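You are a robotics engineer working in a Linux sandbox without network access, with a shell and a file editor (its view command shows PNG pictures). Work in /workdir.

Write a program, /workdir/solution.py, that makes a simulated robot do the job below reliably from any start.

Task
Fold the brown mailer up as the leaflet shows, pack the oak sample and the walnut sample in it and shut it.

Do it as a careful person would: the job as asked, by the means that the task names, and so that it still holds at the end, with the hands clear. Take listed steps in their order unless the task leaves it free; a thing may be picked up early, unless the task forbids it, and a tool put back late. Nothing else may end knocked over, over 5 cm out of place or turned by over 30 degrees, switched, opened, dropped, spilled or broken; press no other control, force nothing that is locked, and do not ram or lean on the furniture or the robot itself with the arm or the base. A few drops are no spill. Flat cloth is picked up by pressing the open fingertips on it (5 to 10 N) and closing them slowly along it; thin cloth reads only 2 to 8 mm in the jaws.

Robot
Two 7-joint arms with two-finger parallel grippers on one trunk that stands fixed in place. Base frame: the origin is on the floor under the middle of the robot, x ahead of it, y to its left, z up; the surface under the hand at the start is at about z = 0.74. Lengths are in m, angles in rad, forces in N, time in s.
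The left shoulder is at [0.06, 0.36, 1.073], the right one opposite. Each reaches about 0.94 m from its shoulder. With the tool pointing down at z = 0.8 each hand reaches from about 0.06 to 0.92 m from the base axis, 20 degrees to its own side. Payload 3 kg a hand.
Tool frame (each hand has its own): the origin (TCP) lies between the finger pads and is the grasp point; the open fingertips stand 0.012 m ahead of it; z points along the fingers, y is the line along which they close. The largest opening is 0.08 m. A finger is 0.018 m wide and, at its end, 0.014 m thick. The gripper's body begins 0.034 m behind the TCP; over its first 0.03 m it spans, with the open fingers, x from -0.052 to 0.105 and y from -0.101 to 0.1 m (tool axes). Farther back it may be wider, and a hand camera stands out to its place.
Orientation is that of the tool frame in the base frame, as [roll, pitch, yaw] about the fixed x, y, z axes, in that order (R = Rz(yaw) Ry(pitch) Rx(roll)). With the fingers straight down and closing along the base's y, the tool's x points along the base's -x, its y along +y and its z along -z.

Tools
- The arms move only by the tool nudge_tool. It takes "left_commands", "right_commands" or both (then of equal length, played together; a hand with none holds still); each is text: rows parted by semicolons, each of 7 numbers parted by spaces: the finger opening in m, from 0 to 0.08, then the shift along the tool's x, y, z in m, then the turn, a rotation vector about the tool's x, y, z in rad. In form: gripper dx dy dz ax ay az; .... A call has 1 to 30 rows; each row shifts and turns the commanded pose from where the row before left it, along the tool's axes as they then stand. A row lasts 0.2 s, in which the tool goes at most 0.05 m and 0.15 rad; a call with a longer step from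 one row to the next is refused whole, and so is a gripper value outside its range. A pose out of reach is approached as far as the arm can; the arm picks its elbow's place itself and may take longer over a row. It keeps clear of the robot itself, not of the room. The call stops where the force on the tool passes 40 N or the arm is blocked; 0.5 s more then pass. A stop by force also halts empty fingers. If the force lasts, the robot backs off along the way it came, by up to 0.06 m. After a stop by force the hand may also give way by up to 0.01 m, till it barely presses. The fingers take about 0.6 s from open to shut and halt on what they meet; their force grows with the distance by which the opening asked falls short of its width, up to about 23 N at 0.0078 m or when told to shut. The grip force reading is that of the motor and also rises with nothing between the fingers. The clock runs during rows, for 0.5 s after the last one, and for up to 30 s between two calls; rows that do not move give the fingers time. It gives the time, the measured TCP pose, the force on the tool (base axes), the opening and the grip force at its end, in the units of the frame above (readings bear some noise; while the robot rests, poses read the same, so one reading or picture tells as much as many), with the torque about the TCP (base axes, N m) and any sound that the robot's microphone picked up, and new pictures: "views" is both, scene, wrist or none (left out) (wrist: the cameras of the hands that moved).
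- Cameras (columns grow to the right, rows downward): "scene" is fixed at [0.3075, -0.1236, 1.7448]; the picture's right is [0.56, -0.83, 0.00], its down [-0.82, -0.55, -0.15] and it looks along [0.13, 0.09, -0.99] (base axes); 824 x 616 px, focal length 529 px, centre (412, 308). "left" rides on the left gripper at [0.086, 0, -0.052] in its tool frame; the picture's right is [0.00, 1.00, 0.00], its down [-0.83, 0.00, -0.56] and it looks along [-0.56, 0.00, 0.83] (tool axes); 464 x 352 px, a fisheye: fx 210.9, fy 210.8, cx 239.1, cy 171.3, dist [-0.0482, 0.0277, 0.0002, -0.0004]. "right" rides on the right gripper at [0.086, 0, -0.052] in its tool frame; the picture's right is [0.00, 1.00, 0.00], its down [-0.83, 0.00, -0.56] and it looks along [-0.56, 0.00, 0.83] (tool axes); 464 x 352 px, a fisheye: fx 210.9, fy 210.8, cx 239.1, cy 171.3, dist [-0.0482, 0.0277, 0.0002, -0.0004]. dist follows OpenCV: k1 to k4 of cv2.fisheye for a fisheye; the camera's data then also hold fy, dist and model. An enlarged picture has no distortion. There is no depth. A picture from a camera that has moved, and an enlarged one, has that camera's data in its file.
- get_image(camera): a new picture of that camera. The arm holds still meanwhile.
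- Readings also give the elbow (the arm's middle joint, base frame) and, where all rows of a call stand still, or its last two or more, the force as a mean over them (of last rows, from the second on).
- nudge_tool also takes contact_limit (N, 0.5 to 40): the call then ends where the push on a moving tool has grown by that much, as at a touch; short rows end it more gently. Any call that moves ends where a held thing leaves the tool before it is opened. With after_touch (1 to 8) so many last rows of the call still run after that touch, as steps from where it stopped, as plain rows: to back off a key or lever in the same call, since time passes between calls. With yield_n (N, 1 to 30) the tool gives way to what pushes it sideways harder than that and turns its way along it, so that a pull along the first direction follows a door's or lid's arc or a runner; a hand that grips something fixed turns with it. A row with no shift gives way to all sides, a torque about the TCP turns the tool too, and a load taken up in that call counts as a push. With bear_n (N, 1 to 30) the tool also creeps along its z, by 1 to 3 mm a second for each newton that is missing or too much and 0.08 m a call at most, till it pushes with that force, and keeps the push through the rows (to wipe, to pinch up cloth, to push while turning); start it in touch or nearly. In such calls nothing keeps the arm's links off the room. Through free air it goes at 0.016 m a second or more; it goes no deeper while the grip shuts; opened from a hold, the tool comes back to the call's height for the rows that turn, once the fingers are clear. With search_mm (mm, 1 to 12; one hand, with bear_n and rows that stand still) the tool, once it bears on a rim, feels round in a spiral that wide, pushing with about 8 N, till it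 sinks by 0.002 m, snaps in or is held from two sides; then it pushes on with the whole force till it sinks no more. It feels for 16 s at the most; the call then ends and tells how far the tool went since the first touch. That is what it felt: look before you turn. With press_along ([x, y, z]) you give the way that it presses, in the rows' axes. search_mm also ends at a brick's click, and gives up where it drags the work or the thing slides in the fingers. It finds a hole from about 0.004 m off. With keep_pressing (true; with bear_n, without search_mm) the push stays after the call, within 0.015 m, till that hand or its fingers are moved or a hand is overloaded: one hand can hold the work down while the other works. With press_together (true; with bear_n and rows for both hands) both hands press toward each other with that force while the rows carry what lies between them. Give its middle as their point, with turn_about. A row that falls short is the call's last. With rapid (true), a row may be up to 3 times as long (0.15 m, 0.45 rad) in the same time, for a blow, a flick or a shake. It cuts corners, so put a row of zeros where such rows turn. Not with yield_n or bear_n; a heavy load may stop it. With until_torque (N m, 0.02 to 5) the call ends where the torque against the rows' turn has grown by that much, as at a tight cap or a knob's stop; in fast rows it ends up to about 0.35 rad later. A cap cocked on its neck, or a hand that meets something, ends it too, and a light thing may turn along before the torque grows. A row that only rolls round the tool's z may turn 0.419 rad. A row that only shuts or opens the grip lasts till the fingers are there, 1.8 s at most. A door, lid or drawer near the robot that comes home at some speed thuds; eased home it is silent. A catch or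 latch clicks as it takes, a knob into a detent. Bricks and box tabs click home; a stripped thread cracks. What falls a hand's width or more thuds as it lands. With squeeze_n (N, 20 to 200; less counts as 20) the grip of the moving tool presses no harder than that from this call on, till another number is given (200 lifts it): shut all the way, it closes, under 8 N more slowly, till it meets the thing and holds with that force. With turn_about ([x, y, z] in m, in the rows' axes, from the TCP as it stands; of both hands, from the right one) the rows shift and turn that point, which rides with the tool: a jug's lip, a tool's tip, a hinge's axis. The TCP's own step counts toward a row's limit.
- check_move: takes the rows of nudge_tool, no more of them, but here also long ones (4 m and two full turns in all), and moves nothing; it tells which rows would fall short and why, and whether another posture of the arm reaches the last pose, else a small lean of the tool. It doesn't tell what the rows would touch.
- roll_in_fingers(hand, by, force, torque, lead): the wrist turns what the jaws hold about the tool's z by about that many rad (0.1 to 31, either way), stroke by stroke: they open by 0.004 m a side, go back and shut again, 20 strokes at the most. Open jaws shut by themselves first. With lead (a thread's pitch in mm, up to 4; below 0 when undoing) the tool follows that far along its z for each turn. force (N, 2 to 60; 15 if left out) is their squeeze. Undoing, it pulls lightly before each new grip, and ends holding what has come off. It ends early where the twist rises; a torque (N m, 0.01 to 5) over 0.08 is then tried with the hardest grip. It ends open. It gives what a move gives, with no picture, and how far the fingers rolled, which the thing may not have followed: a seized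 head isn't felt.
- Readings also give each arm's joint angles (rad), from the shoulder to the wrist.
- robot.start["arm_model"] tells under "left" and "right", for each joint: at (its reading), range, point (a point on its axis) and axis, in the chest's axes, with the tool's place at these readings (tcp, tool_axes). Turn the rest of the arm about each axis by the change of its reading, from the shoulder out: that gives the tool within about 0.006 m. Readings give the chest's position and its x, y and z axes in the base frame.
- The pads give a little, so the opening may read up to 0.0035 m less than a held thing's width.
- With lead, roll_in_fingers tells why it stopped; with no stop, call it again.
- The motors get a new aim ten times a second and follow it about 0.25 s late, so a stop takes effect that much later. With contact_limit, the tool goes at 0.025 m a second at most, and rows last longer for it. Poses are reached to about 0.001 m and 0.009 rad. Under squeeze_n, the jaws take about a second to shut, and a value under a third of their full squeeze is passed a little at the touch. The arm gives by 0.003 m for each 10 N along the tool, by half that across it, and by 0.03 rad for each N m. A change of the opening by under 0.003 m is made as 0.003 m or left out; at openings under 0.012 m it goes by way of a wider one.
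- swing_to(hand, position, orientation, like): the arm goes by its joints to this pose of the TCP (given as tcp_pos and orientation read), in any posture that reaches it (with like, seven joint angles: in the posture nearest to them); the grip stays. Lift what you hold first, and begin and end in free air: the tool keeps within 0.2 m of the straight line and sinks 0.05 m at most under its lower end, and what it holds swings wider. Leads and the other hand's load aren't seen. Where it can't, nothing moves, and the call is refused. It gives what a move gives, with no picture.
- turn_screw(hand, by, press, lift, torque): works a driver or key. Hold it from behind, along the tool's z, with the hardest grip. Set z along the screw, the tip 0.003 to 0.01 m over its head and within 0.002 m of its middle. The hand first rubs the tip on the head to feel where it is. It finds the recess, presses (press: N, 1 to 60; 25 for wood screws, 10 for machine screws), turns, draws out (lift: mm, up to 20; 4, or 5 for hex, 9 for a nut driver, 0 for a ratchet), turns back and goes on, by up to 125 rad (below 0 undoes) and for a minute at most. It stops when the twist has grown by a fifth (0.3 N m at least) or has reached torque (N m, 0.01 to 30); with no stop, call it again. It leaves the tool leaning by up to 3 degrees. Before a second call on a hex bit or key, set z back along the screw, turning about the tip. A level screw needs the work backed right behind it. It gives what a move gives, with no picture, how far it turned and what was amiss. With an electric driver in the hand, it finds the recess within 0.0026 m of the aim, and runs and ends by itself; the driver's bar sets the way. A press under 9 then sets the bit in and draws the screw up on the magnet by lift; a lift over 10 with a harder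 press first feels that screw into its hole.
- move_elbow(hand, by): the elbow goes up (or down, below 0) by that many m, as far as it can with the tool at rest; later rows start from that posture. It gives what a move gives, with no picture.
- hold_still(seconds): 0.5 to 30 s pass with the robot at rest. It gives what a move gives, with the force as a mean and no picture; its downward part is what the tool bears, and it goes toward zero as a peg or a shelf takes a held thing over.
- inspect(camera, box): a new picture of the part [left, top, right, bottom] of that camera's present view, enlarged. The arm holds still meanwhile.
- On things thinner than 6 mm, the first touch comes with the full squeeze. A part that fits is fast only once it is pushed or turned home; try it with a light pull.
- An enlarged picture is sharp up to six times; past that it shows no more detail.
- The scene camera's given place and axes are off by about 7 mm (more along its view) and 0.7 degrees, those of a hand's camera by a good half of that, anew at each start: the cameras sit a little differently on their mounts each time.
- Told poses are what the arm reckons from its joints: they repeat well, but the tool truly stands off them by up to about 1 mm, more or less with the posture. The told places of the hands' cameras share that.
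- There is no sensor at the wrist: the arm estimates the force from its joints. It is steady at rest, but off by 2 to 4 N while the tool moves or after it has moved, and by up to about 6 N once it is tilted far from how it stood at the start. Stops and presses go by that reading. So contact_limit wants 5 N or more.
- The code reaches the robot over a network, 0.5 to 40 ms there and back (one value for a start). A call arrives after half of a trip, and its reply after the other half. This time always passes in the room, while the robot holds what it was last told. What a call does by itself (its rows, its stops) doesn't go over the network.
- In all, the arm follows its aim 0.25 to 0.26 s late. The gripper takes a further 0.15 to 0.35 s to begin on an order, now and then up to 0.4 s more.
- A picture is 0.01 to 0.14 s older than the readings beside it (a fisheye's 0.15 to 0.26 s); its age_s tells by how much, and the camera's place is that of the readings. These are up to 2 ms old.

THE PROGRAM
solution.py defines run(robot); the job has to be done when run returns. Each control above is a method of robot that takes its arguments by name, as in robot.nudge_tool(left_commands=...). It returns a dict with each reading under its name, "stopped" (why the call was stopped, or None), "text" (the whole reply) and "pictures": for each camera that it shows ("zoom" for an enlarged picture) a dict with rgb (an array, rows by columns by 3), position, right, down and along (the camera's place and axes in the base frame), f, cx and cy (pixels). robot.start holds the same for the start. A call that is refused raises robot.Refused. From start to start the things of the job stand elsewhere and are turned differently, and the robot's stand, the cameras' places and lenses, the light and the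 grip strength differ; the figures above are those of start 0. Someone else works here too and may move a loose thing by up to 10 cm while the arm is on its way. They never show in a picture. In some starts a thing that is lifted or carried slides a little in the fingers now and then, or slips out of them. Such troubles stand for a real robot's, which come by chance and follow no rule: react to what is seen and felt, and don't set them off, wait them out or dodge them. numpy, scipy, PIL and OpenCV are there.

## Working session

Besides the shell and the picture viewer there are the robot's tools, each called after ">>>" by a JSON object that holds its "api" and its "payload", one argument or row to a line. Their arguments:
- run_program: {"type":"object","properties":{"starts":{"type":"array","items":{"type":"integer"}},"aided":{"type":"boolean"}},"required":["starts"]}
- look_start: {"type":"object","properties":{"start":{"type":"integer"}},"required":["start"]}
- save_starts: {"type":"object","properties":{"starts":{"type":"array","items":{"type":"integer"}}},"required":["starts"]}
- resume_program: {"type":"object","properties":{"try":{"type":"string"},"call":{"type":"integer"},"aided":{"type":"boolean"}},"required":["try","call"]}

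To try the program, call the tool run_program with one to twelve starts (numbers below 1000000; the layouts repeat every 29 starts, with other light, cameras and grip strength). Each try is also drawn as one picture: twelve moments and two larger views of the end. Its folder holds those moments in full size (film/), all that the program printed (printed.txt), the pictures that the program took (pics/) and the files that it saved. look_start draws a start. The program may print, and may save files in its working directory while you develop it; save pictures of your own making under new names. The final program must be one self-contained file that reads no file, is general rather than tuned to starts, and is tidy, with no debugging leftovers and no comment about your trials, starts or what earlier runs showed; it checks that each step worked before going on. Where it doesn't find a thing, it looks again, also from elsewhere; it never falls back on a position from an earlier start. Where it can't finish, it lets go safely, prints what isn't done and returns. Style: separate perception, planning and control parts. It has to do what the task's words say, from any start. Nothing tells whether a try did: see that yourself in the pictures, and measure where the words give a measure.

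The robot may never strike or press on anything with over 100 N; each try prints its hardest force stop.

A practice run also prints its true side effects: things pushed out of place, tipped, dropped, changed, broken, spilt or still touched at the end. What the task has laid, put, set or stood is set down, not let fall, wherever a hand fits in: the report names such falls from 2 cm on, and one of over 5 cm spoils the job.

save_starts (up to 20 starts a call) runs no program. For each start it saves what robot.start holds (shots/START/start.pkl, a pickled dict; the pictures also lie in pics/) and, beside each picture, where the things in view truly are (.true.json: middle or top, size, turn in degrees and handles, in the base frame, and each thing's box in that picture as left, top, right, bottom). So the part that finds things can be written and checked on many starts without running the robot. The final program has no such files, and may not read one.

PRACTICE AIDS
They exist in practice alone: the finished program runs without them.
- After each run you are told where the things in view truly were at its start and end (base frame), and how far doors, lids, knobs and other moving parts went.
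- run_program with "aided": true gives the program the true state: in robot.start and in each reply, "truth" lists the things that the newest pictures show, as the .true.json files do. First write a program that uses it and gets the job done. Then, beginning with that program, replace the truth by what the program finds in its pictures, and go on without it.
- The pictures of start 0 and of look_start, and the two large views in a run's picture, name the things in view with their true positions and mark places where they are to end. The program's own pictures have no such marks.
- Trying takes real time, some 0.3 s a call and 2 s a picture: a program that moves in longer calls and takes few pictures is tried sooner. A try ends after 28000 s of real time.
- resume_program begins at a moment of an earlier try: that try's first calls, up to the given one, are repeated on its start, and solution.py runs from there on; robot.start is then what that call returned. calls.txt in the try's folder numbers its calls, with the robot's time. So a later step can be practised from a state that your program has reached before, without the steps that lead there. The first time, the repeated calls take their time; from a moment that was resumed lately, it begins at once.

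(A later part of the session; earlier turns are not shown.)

```bash
cd /workdir; cat dev/plan.py
```

```text
"""hand paths in the blank frame (mm): waypoints are (fingertip centre, R, opening)"""
from lib import *
def corner(p,R,cx=0,cy=0,g=0):
    """waypoint that puts the fingertip point (cx,cy) at p"""
    return (np.asarray(p,float)-R[:,0]*cx-R[:,1]*cy,R,g)
def up(w,h): return (w[0]+Z*h,w[1],w[2])
def off(w,*d): return (w[0]+V(*d),w[1],w[2])
M=np.diag([-1.,1,1])
def mirror(w): return (M@w[0],M@w[1]@np.diag([1.,-1,1]),w[2])
def grip(w,g): return (w[0],w[1],g)
def press_at(u,v,R,g=0,z=3):
    low=min((R[:,0]*a+R[:,1]*b)[2] for a in (-9,9) for b in (-14-g/2,14+g/2))
    return (V(u,v,z-low),R,g)
def rng(a,b,step): return np.linspace(a,b,int(np.ceil(abs(b-a)/step))+1)
def chain(hinge,out,lengths,angles):
    """end of a row of panels (mid thickness), its direction and its upper normal"""
    t=np.cumsum(angles); p=hinge+sum(l*(out*cd(q)+Z*sd(q)) for l,q in zip(lengths,t))
    return p,out*cd(t[-1])+Z*sd(t[-1]),Z*cd(t[-1])-out*sd(t[-1])
def touch(p,R,inward,depth,g=0):
    """the finger's face that looks inward meets p, depth mm above the tip"""
    a=R.T@inward
    if abs(a[0])>abs(a[1]): return corner(p+R[:,2]*depth,R,9*np.sign(a[0]),0,g)
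    return corner(p+R[:,2]*depth,R,0,(14+g/2)*np.sign(a[1]),g)
# front wall
FW_HOLD=press_at(-25,15,lean(42,90,-90))
FWH=V(42,-56.5,1.5)
def fw_first(a,k):
    e,d,n=chain(FWH,-Y,[60.3],[a]); return touch(e+1.5*n-k*d,lean(10,90,0),Y,3.05)
def fw_push(a,k=5,m=0):
    R=lean(np.interp(a,(50,100,130,145),(0,33,33,26)),-90,0); e,d,n=chain(FWH,-Y,[60.3],[a])
    edge=e-k*d-1.5*n+R[:,2]*m
    face=FWH+np.interp(a,(75,130),(50,48))*d-1.5*n
    t=np.clip((a-62)/13,0,1)
    return corner(edge*(1-t)+face*t,R,0,14*np.sign(R[1,1]))
# back wall
def side_hold(s,u=180,v=0): return press_at(s*u,v,lean(22,90-90*s,90-90*s),60)
BWL=(61,109.6,53.9)
LID_HOLD=side_hold(-1,60,170)
def tf_first(a,k):
    e,d,n=chain(V(25,227.1,1.5),Y,[53.9],[a]); return touch(e+1.5*n-k*d,lean(14,-90,0),-Y,3.05)
def bw_push(a,k=0,m=10,t0=18):
    b=np.interp(a,(0,15,110,140),(0,13,13,7)); c=t0+np.interp(a,(0,15,110,140),(0,9,9,0)); u=np.interp(a,(15,70),(-40,15))
    lam=np.interp(a,(20,70),(0,25)); R=rot(Y,np.interp(a,(15,60),(0,12)))@lean(lam,90,-90)
    if a<=90:
        e,d,n=chain(V(u,56.5,1.5),Y,BWL,(a,b,c)); w=np.clip((a+b+c+lam-75)/15,0,1)
        p=e-1.5*n-k*Y+m*((1-w)*lean(lam,90,-90)[:,2]-w*d)
    else:
        s=m+np.interp(a,(90,135),(0,110))
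        e,d,n=chain(V(u,56.5,1.5),Y,(61,109.6-max(0,s-53.9),max(0,53.9-s)),(a,b,c)); p=e-1.5*n
    return corner(p,R,9,0)
# ears
def ear_dirs(a,s):
    """s: -1 front, 1 back; direction along the ear and normal of its outer face"""
    return V(cd(a),-s*sd(a),0),V(sd(a),s*cd(a),0)
def front_ear(a,back=0):
    e,m=ear_dirs(a,-1); R=lean(15,0,-90)
    return (V(89.8,-59,27)+np.interp(a,(0,90,150),(42,37,33))*e+(1.5+14*abs(m[0])+9*abs(m[1]))*m-Y*back,R,0)
def back_ear(a,back=0,g=72):
    e,m=ear_dirs(a,1); t=np.clip(a,0,90); R=rot(Z,-t)@lean(np.interp(t,(15,60),(24,12)),0,0); mt=ear_dirs(t,1)[1]
    p=V(89.8,61,31)+np.interp(a,(0,90,150),(32,35,42))*e+1.5*m+Y*back
    return (p+9*unit(R[:,0]*(1,1,0))-g/2*mt,R,g)
def wall_grip(u,a=85,z=33,tilt=0,g=0):
    """grip on the front wall; tilt leans the hand along the wall toward +u"""
    d=V(0,-cd(a),sd(a)); return (V(u,-56.5,1.5)+d*(z-1.5),rot(X,90-a)@lean(tilt,0,0),g)
# side walls
SWL=(61,6.8,57.7)
def side_push(a,b,k,m,lam,g=60,v=-2):
    """a: outer wall, b: the two creases over it; k: preload; m: how far the fingertip reaches past the wall's end"""
    e,d,n=chain(V(93.3,v,1.5),X,SWL,(a,b*.6,b*.4)); R=lean(lam,180,-90); w=np.clip((a+b-lam-75)/15,0,1)
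    p=e+np.interp(a+b,(20,60),(1.5,-1.5))*n-k*d+m*((1-w)*R[:,2]-w*d)
    return corner(p,R,0,-(14+g/2)*np.sign(R[0,1]),g)
def straddle(z,pad,g,v=-2):
    """pad: where the inner finger's pad stands"""
    return (V(pad+g/2,v,z),lean(0,0,-90),g)
def bw_push(a,k=0,m=10,t0=18,u0=-40):
    b=np.interp(a,(0,15,110,140,160),(0,13,13,6,0)); c=t0+np.interp(a,(0,15,110,140),(0,9,9,0)); u=np.interp(a,(15,70),(u0,15))
    lam=np.interp(a,(20,70,140,165),(0,25,25,12)); R=rot(Y,np.interp(a,(15,60),(0,12)))@lean(lam,90,-90)
    if a<=90:
        e,d,n=chain(V(u,56.5,1.5),Y,BWL,(a,b,c)); w=np.clip((a+b+c+lam-75)/15,0,1)
        p=e-1.5*n-k*Y+m*((1-w)*lean(lam,90,-90)[:,2]-w*d)
    else:
        r=224.5-m-np.interp(a,(90,135,160),(0,110,148))
        e,d,n=chain(V(u,56.5,1.5),Y,(min(r,61),np.clip(r-61,0,109.6),max(0,r-170.6)),(a,b,c)); p=e-1.5*n
    return corner(p,R,9,np.interp(a,(100,130),(0,14*np.sign(-R[2,1]))))
def fw_second(a,k=0,m=12,u=20):
    R=lean(np.interp(a,(25,60,140,160),(14,22,22,10)),-90,-90); e,d,n=chain(V(u,-56.5,1.5),-Y,[60.3],[a]); w=np.clip((a-50)/15,0,1)
    return corner(e-1.5*n+k*Y+m*((1-w)*R[:,2]-w*d),R,-9,0)
def lowest(p,R,way,g=0):
    """waypoint that puts the fingertip corner that stands out farthest along way level with p"""
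    c=max(((a,b) for a in (-9,9) for b in (-14-g/2,14+g/2)),key=lambda c:(R[:,0]*c[0]+R[:,1]*c[1])@way)
    return corner(p,R,*c,g)
CAM=[-65]
def fw_second(a,k=0,m=12,u=10):
    R=lean(np.interp(a,(25,60,140,160),(14,22,22,20)),-90,CAM[0]); e,d,n=chain(V(u,-56.5,1.5),-Y,[60.3],[a]); w=np.clip((a-50)/15,0,1)
    return lowest(e-1.5*n+k*Y+m*((1-w)*R[:,2]-w*d),R,Y)
def bw_hook(a,k=0,m=11,g=36,u=0):
    """the outer finger's pad lifts the tuck flap's edge"""
    b=np.interp(a,(0,12,25),(0,13,20)); c=np.interp(a,(0,5,15),(17,26,29)); R=lean(10,90,0)
    e,d,n=chain(V(u,56.5,1.5),Y,BWL,(a,b,c)); return corner(e-1.5*n-k*Y+m*R[:,2],R,0,g/2*np.sign(R[1,1]),g)
def bw_pinch(a,g=0,m=11,u=0):
    b=np.interp(a,(24,70),(20,14)); phi=np.interp(a,(24,60,110),(80,90,104)); R=lean(90-phi,90,0)
    e,d,n=chain(V(u,56.5,1.5),Y,BWL,(a,b,phi-a-b)); return (e-m*d,R,g)
def bw_push(a,k=0,m=20,u=15):
    b=np.interp(a,(50,110,140,160),(10,14,8,0)); c=np.interp(a,(50,110,140),(3,10,0))
    lam=np.interp(a,(50,70,140,165),(28,28,25,12)); R=rot(Y,12)@lean(lam,90,-90)
    r=224.5-np.interp(a,(50,90,130,160),(m,m,130,168))
    if a<=90:
        e,d,n=chain(V(u,56.5,1.5),Y,BWL,(a,b,c)); w=np.clip((a+b+c+lam-85)/15,0,1)
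        p=e-1.5*n-k*Y+m*((1-w)*lean(lam,90,-90)[:,2]-w*d)
    else:
        e,d,n=chain(V(u,56.5,1.5),Y,(min(r,61),np.clip(r-61,0,109.6),max(0,r-170.6)),(a,b,c)); p=e-1.5*n
    return corner(p,R,9,np.interp(a,(100,130),(0,14*np.sign(-R[2,1]))))
# flaps and lid
LIDH=V(0,57.5,62.5)
def lid_axes(L): return V(0,-sd(L),cd(L)),V(0,cd(L),sd(L))
def flap_push(kind,a,back=0,L=6,r=41):
    """the front finger folds the flap while the rear finger stays behind the lid"""
    d,n=lid_axes(L)
    if kind=='tuck': K=LIDH+109.6*d+40*X; e=d; side=X; t=18
    else: K=LIDH+58*d+82*X; e=X; side=d; t=20
    R=frame(-e*cd(t)-side*sd(t),side); out=r*cd(a)+1.5*sd(a); fwd=r*sd(a)-1.5*cd(a)
    pad=fwd-np.interp(a,(72,98),(14,0))-back; g=max(pad+2.5,0)
    return (K+e*(out+9*sd(t))+n*(g/2-pad),R,g)
def vee(L,a,ra=26,rb=31,u=0,gap=0):
    """the fingertips rest on the lid's top and on the tuck flap's face"""
    d,n=lid_axes(L); e,m=lid_axes(L+a); K=LIDH+109.6*d+u*X; A=K-ra*d+1.5*n; B=K+rb*e+1.5*m
    y=unit(A-B); z=np.cross(y,X); return ((A+B)/2-y*gap/2,frame(z,X),np.linalg.norm(A-B)+gap)
def carry_pose(u,v,z,g): return (V(u,v,z),lean(8,-90,-90),g)
```

```bash
cd /workdir; cat dev/stages.py; cat solution.py; cat /tmp/p3.py
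```

```text
from plan import *
import time
from arm import ARM,gap,posture
T0=time.time()
class Job:
    def __init__(s,robot,B=None):
        s.robot=robot; s.g=Rig(robot); s.quiet=False; s.A={}; s.N={}; robot.job=s; s.B=B or true_box(robot.start)
    def look(s):
        s.B=true_box(s.g.r)
    def st(s,t,*keys,h=None):
        if s.quiet and t not in s.quiet: return
        g=s.g; s.A.update(ang(g.r)); m=things(g.r).get('brown mailer'); o='%-7s t%.0f '%(t,g.r['time'])
        for k in ([h] if h else HANDS):
            p,R=g.meas(k); o+='%s%s F%s '%(k[0],np.round(s.B.loc(p+R[:,2]*.012)).astype(int),np.round(s.B.R.T@g.force(k)).astype(int))
        a=ang(g.r); o+=' '.join('%s=%s'%(k,'%.0f'%a[k] if k in a else '?') for k in keys)
        if m: o+=' @%s %.0f/%s'%(np.round(s.B.loc(m['centre']))[:2].astype(int),m['yaw']-s.B.yaw,m['tilt'])
        print(' '.join(o.split()))
    def qs(s,t=''):
        q={h:np.array(s.g.r[h+'_joint angles']) for h in HANDS}
        print('  q',t,*[np.round(q[h],2).tolist() for h in HANDS],gap(*[ARM[h].caps(q[h]) for h in HANDS]))
    def mv(s,step=.04,**kw):
        for h in HANDS:
            if h in kw: kw[h]=[None if w is None else s.B.pose(*w) for w in kw[h]]
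        return s.g.go(step=step,**kw)
    def do(s,side,work=None,hold=None,**kw):
        """paths are written for a worker on the right (side=1)"""
        f=(lambda w:w) if side>0 else mirror
        for h,ws in zip(('right','left')[::side],(work,hold)):
            if ws is not None: kw[h]=[None if w is None else f(w) for w in ws]
        return s.mv(**kw)
    def rise(s,z=320,hands=HANDS):
        ws={}
        for h,sg in zip(HANDS,(-1,1)):
            if h not in hands: continue
            p,R,g=s.here(h)
            if p[2]<z-20 or sg*p[0]<150: ws[h]=[(V(p[0],p[1],max(z,p[2])),R,g),(V(sg*max(sg*p[0],190),p[1],max(z,p[2])),R,g)]
        if ws: s.mv(**ws)
    def swing(s,h,w,turn=.8,z=320):
        p,R,g=s.B.pose(*w); q=posture(h,p,R,turn); t0=s.g.r['time']
        for k in rng(0,z-w[0][2],15): q=ARM[h].ik(p+Z*k*1e-3,R,q)[0]
        p=p+Z*k*1e-3
        s.g.r=s.robot.swing_to(hand=h,position=p.tolist(),orientation=Rot.from_matrix(R).as_euler('xyz').tolist(),like=q.tolist())
        s.g.sync(h)
        if s.g.r['stopped'] or np.abs(q-s.g.r[h+'_joint angles']).max()>.1: print('swing',h,np.round(q,2),s.g.r[h+'_joint angles'],'%.1fs'%(s.g.r['time']-t0),s.g.r['stopped'],np.round((s.g.p[h]-p)*1e3,1))
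    def enter(s,side,work=None,hold=None,turn=.8):
        f=(lambda w:w) if side>0 else mirror; s.rise(); ws={}
        for h,w in zip(('right','left')[::side],(work,hold)):
            if w is not None: s.swing(h,f(w),turn); ws[h]=[up(f(w),30),f(w)]
        s.mv(**ws)
    def hold(s,t): s.g.r=s.robot.hold_still(seconds=t)
    def here(s,h):
        R=s.g.R[h]; return (s.B.loc(s.g.p[h]+R[:,2]*.012),s.B.R.T@R,s.g.g[h]*1e3)
    def drag(s,c,yaw,h='right',n=12):
        sg=1 if h=='right' else -1; B0=s.B; B1=Box(c,yaw); dy=(yaw-B0.yaw+180)%360-180; P=V(0,40,3); p0=B0.pt(P); p1=B1.pt(P); d=(p0+p1)/2-ARM[h].P[0]
        cam=np.degrees(np.arctan2(d[1],d[0]))+180+45*sg-dy/2-B0.yaw; H=(P,lean(0,0,cam),80)
        s.rise(); s.swing(h,H,.3); s.mv(**{h:[up(H,30),up(H,9)]}); s.press(h,H,n); p,R=s.g.p[h],s.g.R[h]; s.st('down',h=h)
        k=int(max(np.linalg.norm(p1-p0)/.006,abs(dy)/3,4)); ts=np.linspace(0,1,k+1)[1:]
        s.g.go(**{h:[(p+(p1-p0)*t,rot(Z,dy*t)@R) for t in ts]}); s.B=B1; s.st('end',h=h); s.mv(**{h:[up(H,10),up(H,120)]},views='scene'); s.st('drag'); s.look()
    def front_wall(s,top=148):
        H=FW_HOLD; w0=fw_first(0,-7)
        s.enter(1,hold=up(H,9),work=up(w0,9),turn=.5); s.press('left',H,24)
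        s.mv(left=[None,off(s.here('left'),0,-2,0)],right=[up(w0,2),up(w0,-.8)],step=.002,views='wrist'); s.st('hold')
        s.mv(right=[up(fw_first(0,4),-.8)],step=.003)
        s.mv(right=[fw_first(a,4+min(a,15)/10) for a in rng(0,33,3)],step=.003); s.st('33','fw')
        w1=fw_push(0,-7)
        s.mv(right=[fw_first(a,3+a/15) for a in rng(29,13,4)]+[fw_first(10,-7),up(w1,2)],step=.004); s.st('rel','fw')
        s.mv(right=[fw_push(a,5,np.interp(a,(10,50),(8,6))) for a in range(10,135,5)],step=.005)
        s.mv(right=[fw_push(a) for a in rng(133,top,2)],step=.003); s.st('top','fw'); s.hold(7); s.st('held','fw','rfe')
        s.mv(right=[fw_push(a,3,7) for a in (130,115,100,85,72)]+[fw_push(68,-8,7)],step=.012,views='wrist'); s.st('rel','fw','rfe')
        s.mv(left=[up(H,20),up(H,110)],right=[up(fw_push(68,-8,7),110)],views='scene'); s.look()
    def tuck(s):
        H=LID_HOLD; w0=tf_first(0,-7)
        s.enter(-1,hold=up(H,9),work=off(w0,0,-40,100),turn=.3)
        s.do(-1,work=[off(w0,0,-15,40),up(w0,9)]); s.press('right',mirror(H),24)
        s.do(-1,hold=[None,off(mirror(s.here('right')),0,2,0)],work=[up(w0,2),up(w0,-.8)],step=.002,views='wrist'); s.st('hold')
        s.do(-1,work=[up(tf_first(0,4),-.8)],step=.003)
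        s.do(-1,work=[tf_first(a,4+min(a,15)/10) for a in rng(0,45,3)],step=.003); s.st('45','tf','lid')
        s.do(-1,work=[tf_first(a,3+a/20) for a in rng(41,17,4)]+[tf_first(14,-7)],step=.004); s.st('rel','tf','lid')
        s.do(-1,hold=[up(H,10),up(H,90)],work=[off(tf_first(14,-7),0,0,20),off(tf_first(14,-7),0,-20,80)],views='wrist'); s.look()
    def back(s,side=-1,top=148):
        H=grip(side_hold(-1,175),70); w0=bw_hook(0,-8); K=('bw','lid','tf','row','fw'); hh=('left','right')[side<0]
        s.enter(side,hold=up(H,9),work=off(w0,0,-30,100),turn=.5); s.do(side,work=[up(w0,45),up(w0,9)]); s.press(hh,H if side>0 else mirror(H),27)
        s.do(side,work=[w0],step=.002); s.st('hold',*K)
        s.do(side,work=[bw_hook(0,2)]+[bw_hook(a,2) for a in (1,2,3,5)],step=.004,views='wrist'); s.st('5',*K)
        s.do(side,work=[bw_hook(a,np.interp(a,(5,12),(2,0)),np.interp(a,(5,20),(11,15)),np.interp(a,(7,20),(36,14))) for a in (7,9,11,13,15,18,21,24)],step=.01,views='wrist'); s.st('24',*K)
        s.do(side,work=[bw_pinch(24,14,15)]+[bw_pinch(24,0,15)]*3,views='wrist'); s.st('pinch',*K); print(s.g.r['left_gripper_width'])
        s.do(side,work=[bw_pinch(a,0,15) for a in rng(27,60,4)],step=.015,views='scene'); s.st('60',*K)
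        s.do(side,work=[bw_pinch(a,0,15) for a in rng(64,108,4)],step=.02,views='scene'); s.st('108',*K)
        s.do(side,work=[bw_pinch(a,0,15) for a in rng(100,58,7)],step=.03); w=bw_pinch(58,30,15)
        s.do(side,work=[w]*3+[up(w,45)],views='scene'); s.st('rel',*K)
        w0=bw_push(36,-20)
        s.do(side,work=[up(w0,80),w0],views='wrist'); s.st('behind',*K)
        s.do(side,work=[bw_push(a) for a in range(40,101,5)],step=.015,views='scene'); s.st('100',*K)
        s.do(side,work=[bw_push(a) for a in rng(104,132,4)],step=.012,views='scene'); s.st('132',*K)
        s.do(side,work=[bw_push(a) for a in rng(134,top,2)],step=.004,views='scene'); s.st('top',*K,'lbe')
        s.hold(8); s.st('held',*K,'lbe')
        s.do(side,work=[bw_push(a) for a in rng(top-5,84,8)]+[off(bw_push(84),0,10,50)],step=.025,views='scene'); s.st('rel',*K,'lbe')
        s.do(side,hold=[up(H,25)],views='scene'); s.st('end',*K); s.look()
    def front(s,side=1,top=160):
        H=grip(side_hold(-1,175),70); K=('fw','bw','lfe'); w0=fw_second(26,-10); hh=('left','right')[side<0]
        s.enter(side,hold=up(H,9),work=off(w0,0,-20,60),turn=.8); s.press(hh,H if side>0 else mirror(H),27)
        s.do(side,work=[up(w0,15),w0],step=.02,views='wrist'); s.st('at',*K)
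        s.do(side,work=[fw_second(a,np.interp(a,(26,55),(3,0))) for a in rng(26,70,4)],step=.006,views='wrist'); s.st('70',*K)
        s.do(side,work=[fw_second(a) for a in rng(76,top,6)],step=.008,views='wrist'); s.st('top',*K)
        s.hold(8); s.st('held',*K)
        s.do(side,work=[fw_second(a) for a in rng(top-10,75,10)]+[off(fw_second(75),0,-10,40)],step=.015,views='wrist'); s.st('rel',*K)
        s.do(side,hold=[up(H,25)],views='scene'); s.st('end',*K); s.look()
    def press(s,h,H,n=24):
        """the hand stands 9 mm over H"""
        f0=s.g.force(h)[2]; d=n/3.3
        s.mv(**{h:[up(H,-d)]},step=.002); f=s.g.force(h)[2]-f0
        if 2<f<n-4: s.mv(**{h:[up(H,-d-(n-f)/3.3)]},step=.002)
        print('press',round(f),round(s.g.force(h)[2]-f0))
    def carry(s,c,yaw,turn=.8):
        h='right'; G=wall_grip(45,g=36); s.enter(1,work=off(G,0,-4,45),turn=turn); s.mv(right=[G],step=.015); s.mv(right=[grip(G,0)]*4); s.st('grip','fw',h=h)
        w=grip(G,0); B0=s.B; ws=[]
        for t in (.02,.07,.15,.3,.5,.7,.85,.93,.98,1): ws.append(Box(B0.o[:2]*(1-t)+V(*c)*t,B0.yaw*(1-t)+yaw*t).pose(*w))
        s.g.go(step=.015,**{h:ws}); s.B=Box(c,yaw); s.mv(right=[G]*3+[off(G,0,-5,70)],views='scene'); s.st('carry','fw','bw'); s.look()
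    def ears(s,side,turn=.8):
        H=grip(side_hold(-1,172),70); c='lr'[side>0]; K=(c+'fe',c+'be','fw','bw','lid'); w0=off(back_ear(0),0,7,0)
        s.enter(side,hold=up(H,9),work=off(w0,60,0,10),turn=turn)
        s.press(('left','right')[side<0],H if side>0 else mirror(H),27)
        s.do(side,work=[off(w0,25,0,0),w0,back_ear(0)],step=.015)
        s.do(side,work=[back_ear(a) for a in rng(7.5,90,7.5)],step=.015,turn=.14,views='wrist'); s.st('b90',*K)
        s.do(side,work=[back_ear(a,np.interp(a,(110,160),(0,4))) for a in rng(100,146,10)],step=.01,views='wrist'); s.st('b160',*K)
        s.hold(8); s.st('held',*K); w0=off(front_ear(0),0,-12,0); b=back_ear(90)
        s.do(side,work=[back_ear(a) for a in rng(130,90,20)]+[off(b,18,0,0),off(b,18,-15,50)],step=.02,views='wrist'); s.st('rel',*K)
        s.do(side,work=[up(w0,55),w0,front_ear(0)],step=.025)
        s.do(side,work=[front_ear(a) for a in rng(10,90,10)],step=.01,views='wrist'); s.st('f90',*K)
        s.do(side,work=[front_ear(a,np.interp(a,(110,160),(0,4))) for a in rng(100,148,10)],step=.01,views='wrist'); s.st('f160',*K)
        s.hold(8); s.st('held',*K)
        s.do(side,work=[front_ear(a) for a in rng(130,70,20)]+[off(front_ear(70),20,0,50)],step=.025,views='wrist'); s.st('rel',*K)
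        s.do(side,hold=[up(H,20),up(H,110)],work=[off(front_ear(70),100,0,100)],views='scene'); s.st('end',*K)
    def sidewall(s,side,turn=.8):
        c='lr'[side>0]; K=(c+'ow',c+'wt',c+'iw',c+'fe',c+'be','fw','bw'); h=('left','right')[side>0]
        H=mirror(wall_grip(45,a=89,z=37,tilt=22,g=30)); w0=side_push(0,0,-8,3.05,12); ax=-H[1][:,2]
        s.enter(side,hold=off(H,*ax*45),work=up(w0,9),turn=turn)
        s.do(side,hold=[H],step=.015); H=grip(H,0); s.do(side,hold=[H]*4)
        s.do(side,hold=[up(H,-2),up(H,-5)],work=[up(w0,2),up(w0,-.8)],step=.002,views='wrist'); s.st('hold',*K)
        s.do(side,work=[up(side_push(0,0,6,3.05,12),-.8)],step=.003); s.st('pre',*K)
        s.do(side,work=[side_push(b/10,b,np.interp(b,(0,15,50),(6,6,2)),np.interp(b,(30,50),(3.05,6)),12) for b in rng(0,52,3)],step=.004,views='wrist'); s.st('52',*K); s.N.update({c+'ow':4,c+'wt':22,c+'iw':14})
        s.do(side,work=[side_push(a,52,2,np.interp(a,(5,40),(6,12)),np.interp(a,(5,40),(12,0))) for a in rng(8,40,4)],step=.01,views='wrist'); s.st('40',*K)
        s.do(side,work=[side_push(a,np.interp(a,(40,70),(52,40)),np.interp(a,(40,60),(2,0)),np.interp(a,(40,80),(12,18)),0) for a in rng(45,90,5)],step=.012,views='wrist'); s.st('90',*K)
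        s.do(side,work=[side_push(91,b,0,np.interp(b,(40,90),(18,6)),0) for b in rng(50,90,10)],step=.01,views='both'); s.st('flat',*K)
        s.do(side,work=[straddle(z,48,60) for z in (58,50)],step=.006,views='wrist'); s.st('z50',*K)
        s.do(side,work=[straddle(z,96-g,g) for z,g in ((46,50),(40,50),(35,44),(30,44),(26,38),(22,38))],step=.006,views='wrist'); s.st('z22',*K)
        for g in (30,22,14):
            s.do(side,work=[straddle(22,95-g,g)]*2,views='wrist'); s.st('g%d'%g,*K)
        s.do(side,work=[straddle(23,90,0)]*5,views='wrist'); s.st('shut',*K); print(s.g.r[h+'_gripper_width'])
        s.seat(side)
    def seat(s,side):
        c='lr'[side>0]; K=(c+'ow',c+'wt',c+'iw','fw','bw'); h=('left','right')[side>0]; hh=('left','right')[side<0]; z=23; n=0; f0=s.g.force(h)[2]
        for i in range(16):
            f=s.g.force(h)[2]-f0
            if f<26 and z>4: z-=min(3,(30-f)/3); s.do(side,work=[straddle(z,90,0)],step=.002,views='wrist')
            else: s.hold(3)
            n+=s.g.r['text'].count('click'); s.st('z%.0f/%d'%(z,n),*K,h=h)
            if n>=2: break
        s.do(side,work=[straddle(21,90,0)],step=.004); s.do(side,work=[straddle(21,75,30)]*4); s.g.sync(h)
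        s.do(side,work=[straddle(120,75,30)],views='wrist'); s.st('open',*K)
        p,R,g=s.here(hh); s.mv(**{hh:[(p+Z*5,R,0)]}); s.mv(**{hh:[(p+Z*5,R,30)]*4}); s.g.sync(hh); s.mv(**{hh:[(p-R[:,2]*90,R,30)]},views='scene'); s.st('end',*K); s.look()
    def sample(s,name,u,h='right'):
        s.rise(); s.g.r=s.robot.nudge_tool(right_commands='%f 0 0 0 0 0 0'%s.g.g[h],views='both'); t=things(s.g.r).get(name) or things(s.robot.start)[name]
        c=s.B.loc(V(*t['centre'][:2],s.B.o[2])); a=t['yaw']-s.B.yaw; a=(a+90+90)%180-90-90; e=V(cd(a),sd(a),0)
        G=(c+12*e+Z*10,lean(8,a,a),72); s.swing(h,G,.5); s.mv(**{h:[up(G,60)]},views='wrist'); s.mv(**{h:[G]},step=.015)
        s.mv(**{h:[grip(G,0)]*4}); print('width',s.g.r[h+'_gripper_width']); G=grip(G,0)
        s.mv(**{h:[up(G,15),up(G,130),carry_pose(u,-40,130,0),carry_pose(u,-13,85,0)]},step=.03); s.st('over',h=h)
        s.mv(**{h:[carry_pose(u,-13,24,0),carry_pose(u,-3,22.5,0)]},step=.008,views='wrist'); s.st('in','fw','bw','lid',h=h)
        s.mv(**{h:[carry_pose(u,-3,22.5,58)]*4}); s.g.sync(h); s.mv(**{h:[carry_pose(u,-8,60,58),carry_pose(u,-40,130,58)]},step=.025,views='wrist'); s.st('out','fw','bw','lid',h=h)
        print(np.round(s.B.loc(things(s.g.r)[name]['centre'])),things(s.g.r)[name]['yaw']); s.look()
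    def hold_front(s,side,u,work,tilt=20,turn=.8):
        H=mirror(wall_grip(u,a=89,z=37,tilt=tilt,g=30)); ax=-H[1][:,2]
        s.enter(side,hold=off(H,*(ax*45-Y*8)),work=work,turn=turn); s.do(side,hold=[H],step=.015); H=grip(H,0); s.do(side,hold=[H]*4); s.do(side,hold=[up(H,-2),up(H,-5)],step=.002)
    def let_go(s,hh):
        p,R,g=s.here(hh); s.mv(**{hh:[(p+Z*5,R,0)]}); s.mv(**{hh:[(p+Z*5,R,30)]*4}); s.g.sync(hh); s.mv(**{hh:[(p-R[:,2]*50-Y*8,R,30),(p-R[:,2]*90-Y*50,R,30)]},views='scene')
    def flap(s,side,kind,top):
        c='lr'[side>0]; K=('tf','lid',c+'lw','fw'); w0=flap_push(kind,0,22); out=-w0[1][:,2]
        s.do(side,work=[off(w0,*out*40),w0,flap_push(kind,0)],step=.02,views='wrist'); s.st('at',*K)
        for a,b in ((4,40),(46,88),(94,top)):
            s.do(side,work=[flap_push(kind,t) for t in rng(a,b,4)],step=.006,views='both'); s.st('%d'%b,*K)
        s.hold(7); s.st('held',*K)
        s.do(side,work=[flap_push(kind,t) for t in rng(top-6,70,8)]+[off(flap_push(kind,70),*out*45)],step=.012,views='both'); s.st('rel',*K)
    def flaps(s,tuck=132,wing=134):
        w=flap_push('tuck',0,22); s.hold_front(1,0,off(w,*-w[1][:,2]*40)); s.flap(1,'tuck',tuck)
        w=flap_push('wing',0,22); w=off(w,*-w[1][:,2]*50)
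        s.rise(hands=('right',)); s.swing('right',w,.8); s.do(1,work=[w]); s.flap(1,'wing',wing); s.let_go('left'); s.st('end','tf','lid','rlw'); s.look()
        s.hold_front(-1,0,w); s.flap(-1,'wing',wing); s.let_go('right'); s.st('end','tf','lid','llw','rlw'); s.look()
    def shut(s,h='right'):
        K=('lid','tf','llw','rlw','fw'); w=vee(5,78,gap=10); s.enter(1,work=off(w,*-w[1][:,2]*40)); s.mv(right=[w],step=.01,views='both'); s.st('at',*K,h=h)
        for path in (((6,84),(8,92),(10,100),(12,106)),((15,110),(20,112),(25,112),(30,112)),((35,112),(40,112),(45,112),(50,112)),((54,113),(58,113),(62,113),(66,112),(69,110),(72,106))):
            s.mv(right=[vee(L,a) for L,a in path for i in (0,1)],step=.005,views='both'); s.st('%d'%path[-1][0],*K,h=h)
        p,R,g=vee(72,106); y=R[:,1]*np.sign(R[1,1]); A=p+y*g/2
        def top(L,g):
            d,n=lid_axes(L); Q=rot(X,np.interp(L,(72,90),(0,-30)))@R; yy=Q[:,1]*np.sign(Q[1,1]); return (LIDH+83.6*d+1.5*n-yy*g/2,Q,g)
        s.mv(right=[top(72,g) for g in (48,56,64,64)],views='both'); s.st('open',*K,h=h)
        s.mv(right=[top(L,64) for L in rng(74,90,2)],step=.004,views='both'); s.st('90',*K,h=h); print(s.g.r['text'][-60:])
        s.mv(right=[top(92,64)],step=.002); s.hold(8); s.st('held',*K,h=h); print(s.g.r['text'][-60:])
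        s.mv(right=[up(top(90,64),10),up(top(90,64),120)],step=.02,views='both'); s.st('end',*K,h=h); s.hold(10); s.st('later',*K,h=h)
import sys; sys.path.insert(0,'/workdir/dev')
from stages import *
def run(robot):
    s=Job(robot); s.g.g['right']=.07; s.g.g['left']=0.; print(s.B.o,s.B.yaw)
    def see(t):
        s.g.r=robot.nudge_tool(right_commands='%f 0 0 0 0 0 0'%s.g.g['right'],views='both'); s.st(t,'fw','bw','lid')
    h='right'; G=wall_grip(45,g=36)
    s.rise(); see('rise'); s.swing(h,off(G,0,-4,45),.8); see('swing'); s.mv(right=[off(G,0,-4,75),off(G,0,-4,45)]); see('down')
    s.mv(right=[G],step=.015); see('at'); s.mv(right=[grip(G,0)]*4); see('grip')
    w=grip(G,0); B0=s.B; ws=[]; c=(.52,.09); yaw=-90
    for t in (.02,.07,.15,.3,.5,.7,.85,.93,.98,1): ws.append(Box(B0.o[:2]*(1-t)+V(*c)*t,B0.yaw*(1-t)+yaw*t).pose(*w))
    s.g.go(step=.015,**{h:ws}); s.B=Box(c,yaw); see('moved'); s.mv(right=[G]*3); see('open'); s.mv(right=[off(G,0,-5,70)]); see('up')
import sys; sys.path.insert(0,'/workdir/dev')
from fake import *
import geo,plan
from plan import *
N=dict(fw=89,bw=89,lfe=90,rfe=90,lbe=90,rbe=90,low=90,row=90,lwt=80,rwt=80,liw=100,riw=100,lid=7)
H=mirror(wall_grip(0,a=89,z=37,tilt=20))
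for a in (0,30,60,85,100,135): geo.report('tuck%d'%a,dict(N,tf=a),flap_push('tuck',a),H)
for a in (0,30,60,85,100,135): geo.report('wing%d'%a,dict(N,tf=78,rlw=a,llw=78),flap_push('wing',a),H)
for L,a in ((5,78),(12,106),(40,112),(66,112),(72,106)): w=vee(L,a); geo.report('vee%d g%.0f lean%.0f'%(L,w[2],np.degrees(np.arcsin(w[1][1,2]))),dict(N,lid=L+1,tf=a,rlw=89,llw=89),w)
for w in (carry_pose(-32,-13,85,50),carry_pose(-32,-3,22.5,58),carry_pose(38,-3,22.5,58)): geo.report('s',N,w)
for c in ((.50,.05),(.52,.1),(.55,.15)):
    f=dry(lambda j:j.flaps(),c,-90,lid=LID_UP); print(c,f.worst)
    f=dry(lambda j:j.shut(),c,-90); print(c,f.worst)
```

```bash
cd /workdir; cat dev/geo.py dev/arm.py dev/fake.py dev/mont.py
```

```text
"""offline geometry in the blank frame, mm"""
from lib import *
from scipy.spatial import ConvexHull
def uniq(a):
    o=[]
    for v in a:
        v=v/np.linalg.norm(v)
        if not any(abs(v@w)>.999 for w in o): o.append(v)
    return np.array(o)
class Cv:
    def __init__(s,v,n=None,e=None,f=None):
        s.v=np.array(v,float)
        if n is None:
            h=ConvexHull(s.v); n=uniq(h.equations[:,:3]); e=[]; f=[]
            for i,nb in enumerate(h.neighbors):
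                for j in nb:
                    if j>i and h.equations[i,:3]@h.equations[j,:3]<.999: e.append(np.cross(h.equations[i,:3],h.equations[j,:3]))
            e=uniq(e); seen=[]
            for q in h.equations:
                if any(np.allclose(q,w,atol=1e-6) for w in seen): continue
                seen.append(q); idx=np.where(abs(s.v@q[:3]+q[3])<1e-6)[0]; c=s.v[idx].mean(0); a=unit(s.v[idx[0]]-c); b=np.cross(q[:3],a)
                f.append(idx[np.argsort(np.arctan2((s.v[idx]-c)@b,(s.v[idx]-c)@a))])
        s.n,s.e,s.f=n,e,f; s.c=s.v.mean(0); s.r=np.linalg.norm(s.v-s.c,axis=1).max()
    def at(s,R,t): return Cv(s.v@R.T+t,s.n@R.T,s.e@R.T,s.f)
def sep(a,b):
    d=np.linalg.norm(a.c-b.c)-a.r-b.r
    if d>40: return d
    x=np.cross(a.e[:,None],b.e[None]).reshape(-1,3); l=np.linalg.norm(x,axis=1); ax=np.r_[a.n,b.n,x[l>1e-3]/l[l>1e-3,None]]
    A=a.v@ax.T; B=b.v@ax.T
    return np.maximum(A.min(0)-B.max(0),B.min(0)-A.max(0)).max()
def box(x,y,z): return Cv([(a,b,c) for a in x for b in y for c in z])
def cyl(r,z,n=10): return Cv([(r*cd(a),r*sd(a),c) for a in np.arange(n)*360/n for c in z])
TIP={s:box((-9,9),(0,14*s),(-4,12)) for s in (1,-1)}
DIA={s:Cv([(x,y*s,z) for x in (-9,9) for y,z in ((0,-4),(14,-4),(10,-20),(24,-20))]) for s in (1,-1)}
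ROOT={s:box((-10,10),(10*s,24*s),(-34,-20)) for s in (1,-1)}
BODY={'body':box((-21,21),(-101,101),(-100,-34)),'mid':box((-32,32),(-45,45),(-104,-75)),'cam':box((-15,15),(-22,22),(-14,14)).at(rot(Y,-34),V(90,0,-62)),
      'strut':Cv([(x,y,z) for y in (-12,12) for x,z in ((20,-98),(20,-82),(90,-62),(95,-80))]),'bbox':box((-52,-20),(-25,25),(-79,-41)),'l7':cyl(46,(-165,-104)),'l6':cyl(60,(-260,-165))}
def hand(tip,R,g=0):
    t=np.asarray(tip,float)-R[:,2]*12; o={k:c.at(R,t) for k,c in BODY.items()}
    for s,n in ((1,'+'),(-1,'-')):
        for k,d in (('tip',TIP),('dia',DIA),('root',ROOT)): o[k+n]=d[s].at(R,t+R[:,1]*s*g/2)
    return o
def rect(u,v): return [(a,b) for a in u for b in v]
EAR=[(90.5,114.5),(116.3,112.7),(141.6,98.3),(141.6,63),(138,58.7),(90.5,58.5)]
WING=[(82.5,119),(89.7,120.7),(96,123),(106.8,130.6),(116,140),(133,165.4),(133,201.3),(82.6,220)]
TUCK=[(77,227.1),(77,257),(75.6,267),(71,274),(63.5,279),(55,281)]
PAN={'base':(None,None,None,rect((-93.3,93.3),(-56.5,56.5))),
 'fw':('base',(0,-56.5),-X,rect((-89.7,89.7),(-116.8,-56.5))),'bw':('base',(0,56.5),X,rect((-89.7,89.7),(117.5,56.5))),
 'lid':('bw',(0,117.5),X,rect((-82.4,82.4),(117.5,227.1))),'tf':('lid',(0,227.1),X,TUCK+[(-a,b) for a,b in TUCK])}
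for n,s in (('r',1),('l',-1)):
    m=lambda P,t=1:[(a*s,b*t) for a,b in P]; ax=-Y*s
    PAN[n+'fe']=('fw',(89.8*s,0),ax,m(EAR,-1)); PAN[n+'be']=('bw',(89.8*s,0),ax,m(EAR)); PAN[n+'lw']=('lid',(82*s,0),ax,m(WING))
    PAN[n+'ow']=('base',(93.3*s,0),ax,m(rect((94,154.3),(-57.6,57.6)))); PAN[n+'wt']=(n+'ow',(154.3*s,0),ax,m(rect((154.3,161.1),(-53.5,53.5))))
    PAN[n+'iw']=(n+'wt',(161.1*s,0),ax,m([(161.1,53.2),(161.1,-53.2),(218.8,50.3),(218.8,-50.3)]))
    for t in (1,-1): PAN[n+'tab%d'%t]=(n+'iw',(161.1*s,0),ax,m([(218.8,17.5),(218.8,41),(222,20.5),(222,38)],t))
SHAPE={k:Cv([(a,b,z) for a,b in p[3] for z in (0,3)]) for k,p in PAN.items()}
def frames(A):
    T={'base':(np.eye(3),np.zeros(3))}
    for k,(par,pv,ax,_) in PAN.items():
        if par is None: continue
        R0,t0=T[par]; R=rot(ax,A.get(k,0)); p=V(*pv,1.5); T[k]=(R0@R,R0@(p-R@p)+t0)
    return T
def panels(A): return {k:SHAPE[k].at(*T) for k,T in frames(A).items()}
def near(A,B,lim=8):
    o=[(sep(a,b),i,j) for i,a in A.items() for j,b in B.items()]
    return sorted((round(float(d),1),i,j) for d,i,j in o if d<lim)
def table(H,lim=6): return sorted((round(float(c.v[:,2].min()),1),k,'table') for k,c in H.items() if c.v[:,2].min()<lim)
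def report(tag,A,*hs,lim=5):
    P=panels(A); H=[hand(*h) for h in hs]; f=lambda L:' '.join('%s/%s:%g'%(i,j,d) for d,i,j in L[:5])
    t='%s'%tag
    for i,h in enumerate(H): t+=' | h%d '%i+f(sorted(near(h,P,lim)+table(h,lim)))
    if len(H)==2: t+=' | hh '+f(near(H[0],H[1],25)[:3])
    print(t)
def draw(A,hs,views=((90,0),(0,0),(-50,35)),size=420,scale=1.,c=(0,20,90)):
    objs=[(c_,(120,170,210)) for c_ in panels(A).values()]
    for h,col in zip(hs,((200,200,255),(255,210,190))): objs+=[(c_,col) for c_ in hand(*h).values()]
    out=[]
    for az,el in views:
        d=-V(cd(az-90)*cd(el),sd(az-90)*cd(el),sd(el)); r=unit(np.cross(d,Z)); dn=np.cross(d,r); im=np.full((size,size,3),255,np.uint8); zb=np.full((size,size),1e9)
        yy,xx=np.mgrid[:size,:size]
        for o,col in objs:
            q=(o.v-c)@np.c_[r,dn,d]; q[:,:2]=q[:,:2]*scale+size/2
            for f in o.f:
                p=q[f]; n=np.cross(p[1]-p[0],p[2]-p[0])
                if abs(n[2])<1e-6: continue
                m=np.zeros((size,size),np.uint8); cv2.fillConvexPoly(m,np.round(p[:,:2]).astype(np.int32),1); cv2.polylines(m,[np.round(p[:,:2]).astype(np.int32)],True,2)
                i=np.nonzero(m); z=np.clip(p[0,2]-(n[0]*(i[1]-p[0,0])+n[1]*(i[0]-p[0,1]))/n[2],p[:,2].min(),p[:,2].max()); ok=z<zb[i]+.3; j=(i[0][ok],i[1][ok])
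                zb[j]=z[ok]; im[j]=np.where((m[j]==2)[:,None],40,np.array(col)*(.6+.4*abs(unit(n)[2])))
        if el==0: y=int(size/2+c[2]*scale); im[y]=(0,160,0)
        out.append(im)
    return np.hstack(out)
"""arm kinematics and a capsule model (base frame, m)"""
from lib import *
import pickle
_S=pickle.load(open('/workdir/shots/0/start.pkl','rb'))
def expm(w,a):
    K=np.array([[0,-w[2],w[1]],[w[2],0,-w[0]],[-w[1],w[0],0]]); return np.eye(3)+np.sin(a)*K+(1-np.cos(a))*K@K
class Arm:
    def __init__(s,h,start=_S):
        m=start['arm_model'][h]; c=np.array(start['chest position'])
        s.q0=np.array(m['at']); s.lim=np.array(m['range']); s.P=np.array(m['point'])+c; s.W=np.array([unit(a) for a in m['axis']]); s.t=np.array(m['tcp'])+c
        u,_,vt=np.linalg.svd(np.array(m['tool_axes']).T); s.T=u@vt
    def fk(s,q):
        R=np.eye(3); t=np.zeros(3); P=[]; W=[]
        for p,w,a in zip(s.P,s.W,q-s.q0):
            P.append(R@p+t); W.append(R@w); Q=expm(w,a); t=R@(p-Q@p)+t; R=R@Q
        return R@s.t+t,R@s.T,np.array(P),np.array(W)
    def ik(s,p,R,q,pull=None,n=60):
        q=np.array(q,float)
        for i in range(n):
            t,T,P,W=s.fk(q); e=np.r_[p-t,.3*Rot.from_matrix(R@T.T).as_rotvec()]; J=np.r_[np.cross(W,t-P).T,.3*W.T]
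            Ji=J.T@np.linalg.inv(J@J.T+1e-5*np.eye(6)); d=Ji@e
            if pull is not None and i<n-8: d+=(np.eye(7)-Ji@J)@pull(q)
            elif np.abs(e).max()<1e-5: break
            q=np.clip(q+d*min(1,.3/max(np.abs(d).max(),1e-9)),s.lim[:,0],s.lim[:,1])
        return q,np.linalg.norm(e)
    def caps(s,q):
        t,T,P,W=s.fk(q); w=P[4]; a6=W[5]; f=W[4]*np.sign(W[4]@(P[3]-w)); z=T[:,2]; o=t-z*.207
        return {'upper':(P[0],P[2],.065),'elbow':(P[3]-W[3]*.06,P[3]+W[3]*.06,.062),'fore':(P[3],w+f*.2,.06),'plate':(w+f*.2+a6*.075,w+a6*.1,.035),
                'hub':(w-a6*.0,w+a6*.08,.052),'l6':(w,o,.05),'l7':(o-z*.04,t-z*.13,.046),'body':(t-z*.065-T[:,1]*.07,t-z*.065+T[:,1]*.07,.035)}
def segd(a,b,c,d):
    t=np.linspace(0,1,14)[:,None]; A=a+(b-a)*t; B=c+(d-c)*t
    return np.linalg.norm(A[:,None]-B[None],axis=2).min()
def gap(C,D): return min((round(1e3*(segd(*a[:2],*b[:2])-a[2]-b[2])),i,j) for i,a in C.items() for j,b in D.items())
ARM={h:Arm(h) for h in HANDS}
def posture(h,p,R,turn=0.):
    """the posture nearest to an upright elbow; turn swings the elbow outward"""
    A=ARM[h]; sg=-1 if h=='left' else 1; d=p-R[:,2]*.2-A.P[0]; az=sg*np.arctan2(d[1],d[0]); cam=sg*np.arctan2(R[1,0],R[0,0]); mid=A.lim[6].mean()
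    q7=(az-cam-mid)%(2*np.pi)-np.pi+mid
    like=V(az-turn,.3,turn,2.2,0,.7,q7)
    return A.ik(p,R,like,lambda q:V(.3,.1,.3,.1,.5,.1,0)*(like-q))[0]
"""a kinematic stand-in for the robot: reach, joint ends, arm to arm and arm to lid"""
from arm import *
import arm,geo
class Fake:
    class Refused(Exception): pass
    def __init__(s,q=None):
        s.q={h:ARM[h].q0.copy() for h in HANDS} if q is None else {h:np.array(a,float) for h,a in zip(HANDS,q)}
        s.t=0; s.g={h:.08 for h in HANDS}; s.cmd={h:ARM[h].fk(s.q[h])[:2] for h in HANDS}; s.B=None; s.lid=None; s.reset(); s.start=s.reply(); s.calls=0; s.hits={}; s.job=None; s.geo=False
    def reset(s): s.worst={'lim':(9,),'gap':(999,),'lid':(999,),'err':(0,),'trunk':(999,)}
    def reply(s):
        r={'time':s.t,'stopped':None,'text':'','truth':[]}
        for h in HANDS:
            p,R=ARM[h].fk(s.q[h])[:2]; r.update({h+'_tcp_pos':p,h+'_orientation':Rot.from_matrix(R).as_euler('xyz'),h+'_force':[0,0,0],h+'_ft_torque':[0,0,0],h+'_finger_force':0,h+'_gripper_width':s.g[h],h+'_joint angles':s.q[h].copy()})
        return r
    def check(s):
        if s.geo:
            B=s.job.B; P=geo.panels(s.job.N); Hs=[]
            for h in HANDS:
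                p,R=ARM[h].fk(s.q[h])[:2]; H=geo.hand(B.loc(p+R[:,2]*.012),B.R.T@R,s.g[h]*1e3); Hs.append(H)
                for d,i,j in geo.near(H,P,s.geo)+geo.table(H,s.geo):
                    k=(s.calls,h[0],i.rstrip('+-'),j); s.hits[k]=min(d,s.hits.get(k,99))
            for d,i,j in geo.near(*Hs,20): k=(s.calls,'hh',i,j); s.hits[k]=min(d,s.hits.get(k,99))
        C={h:ARM[h].caps(s.q[h]) for h in HANDS}; W=s.worst
        W['gap']=min(W['gap'],gap({k:C['left'][k] for k in ('fore','plate','hub','l6','l7')},{k:C['right'][k] for k in ('fore','plate','hub','l6','l7')})+(s.calls,))
        for h in HANDS:
            m=np.minimum(s.q[h]-ARM[h].lim[:,0],ARM[h].lim[:,1]-s.q[h]); W['lim']=min(W['lim'],(round(float(m.min()),2),h[0]+str(m.argmin()+1),s.calls))
            if s.lid is not None:
                for k in ('fore','plate','hub','l6'):
                    a,b,r=C[h][k]; P=(a+np.linspace(0,1,12)[:,None]*(b-a)-s.B.o)@s.B.R*1e3
                    for lo,hi in s.lid:
                        W['lid']=min(W['lid'],(round(np.linalg.norm(np.maximum(np.maximum(lo-P,P-hi),0),axis=1).min()-r*1e3),h[0]+k,s.calls))
    def nudge_tool(s,left_commands=None,right_commands=None,**kw):
        s.calls+=1; rows={h:[np.array(r.split(),float) for r in c.split(';')] for h,c in zip(HANDS,(left_commands,right_commands)) if c}
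        n=len(next(iter(rows.values())))
        for i in range(n):
            for h in rows:
                r=rows[h][i]; p,R=s.cmd[h]; s.g[h]=r[0]; k=int(max(1,np.linalg.norm(r[1:4])/.015,np.linalg.norm(r[4:])/.04))
                for t in np.linspace(0,1,k+1)[1:]:
                    c=(p+R@r[1:4]*t,R@Rot.from_rotvec(r[4:]*t).as_matrix()); s.q[h],e=ARM[h].ik(*c,s.q[h],n=6)
                s.cmd[h]=c; s.worst['err']=max(s.worst['err'],(round(e*1e3),h[0],s.calls))
            if i%2==0 or i==n-1: s.check()
        s.t+=.2*n+.5; return s.reply()
    def hold_still(s,seconds): s.calls+=1; s.t+=seconds; return s.reply()
    def swing_to(s,hand,position,orientation,like):
        s.calls+=1; R=Rot.from_euler('xyz',orientation).as_matrix(); like=np.array(like)
        s.q[hand],e=ARM[hand].ik(np.array(position),R,like,lambda q:.5*(like-q)); s.cmd[hand]=(np.array(position),R); s.t+=3; s.worst['err']=max(s.worst['err'],(round(e*1e3),hand[0],s.calls)); return s.reply()
LID_UP=[(V(-133,56,0),V(133,70,165)),(V(-77,50,0),V(77,70,228))]
def dry(fn,c,yaw,q=None,lid=None,quiet=True,N=None,lim=0):
    import stages,io,contextlib
    f=Fake(q); f.B=Box(c,yaw); f.lid=lid; j=stages.Job(f,f.B); j.look=lambda:None; j.N=dict(N or {}); f.geo=lim
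    with contextlib.redirect_stdout(io.StringIO()) if quiet else contextlib.nullcontext(): fn(j)
    return f
def hits(f,skip=('tip',)):
    o={}
    for (c,h,i,j),d in sorted(f.hits.items()):
        if i not in skip: o.setdefault((c,h),[]).append('%s/%s:%g'%(i,j,d))
    for k,v in o.items(): print(*k,*v)
import sys,glob
from PIL import Image, ImageDraw
# usage: mont.py run pattern [cols] [width] [first] [last]
run=sorted(glob.glob('/workdir/runs/%s*'%sys.argv[1]))[-1] if sys.argv[1]!='last' else sorted(glob.glob('/workdir/runs/*'),key=lambda s:int(s.split('/')[-1].split('_')[0]))[-1]
fs=sorted(f for p in sys.argv[2].split(',') for f in glob.glob(run+'/'+p))
cols=int(sys.argv[3]) if len(sys.argv)>3 else 3; w=int(sys.argv[4]) if len(sys.argv)>4 else 520
if len(sys.argv)>5: fs=fs[int(sys.argv[5]):int(sys.argv[6]) if len(sys.argv)>6 else None]
h=w*3//4; W=Image.new('RGB',(w*cols,h*((len(fs)+cols-1)//cols)))
for i,f in enumerate(fs):
    im=Image.open(f).convert('RGB').resize((w,h),Image.LANCZOS); ImageDraw.Draw(im).text((3,3),f.split('/')[-1],fill=(255,255,0)); W.paste(im,(w*(i%cols),h*(i//cols)))
W.save('/tmp/m.png'); print(run,len(fs))
```

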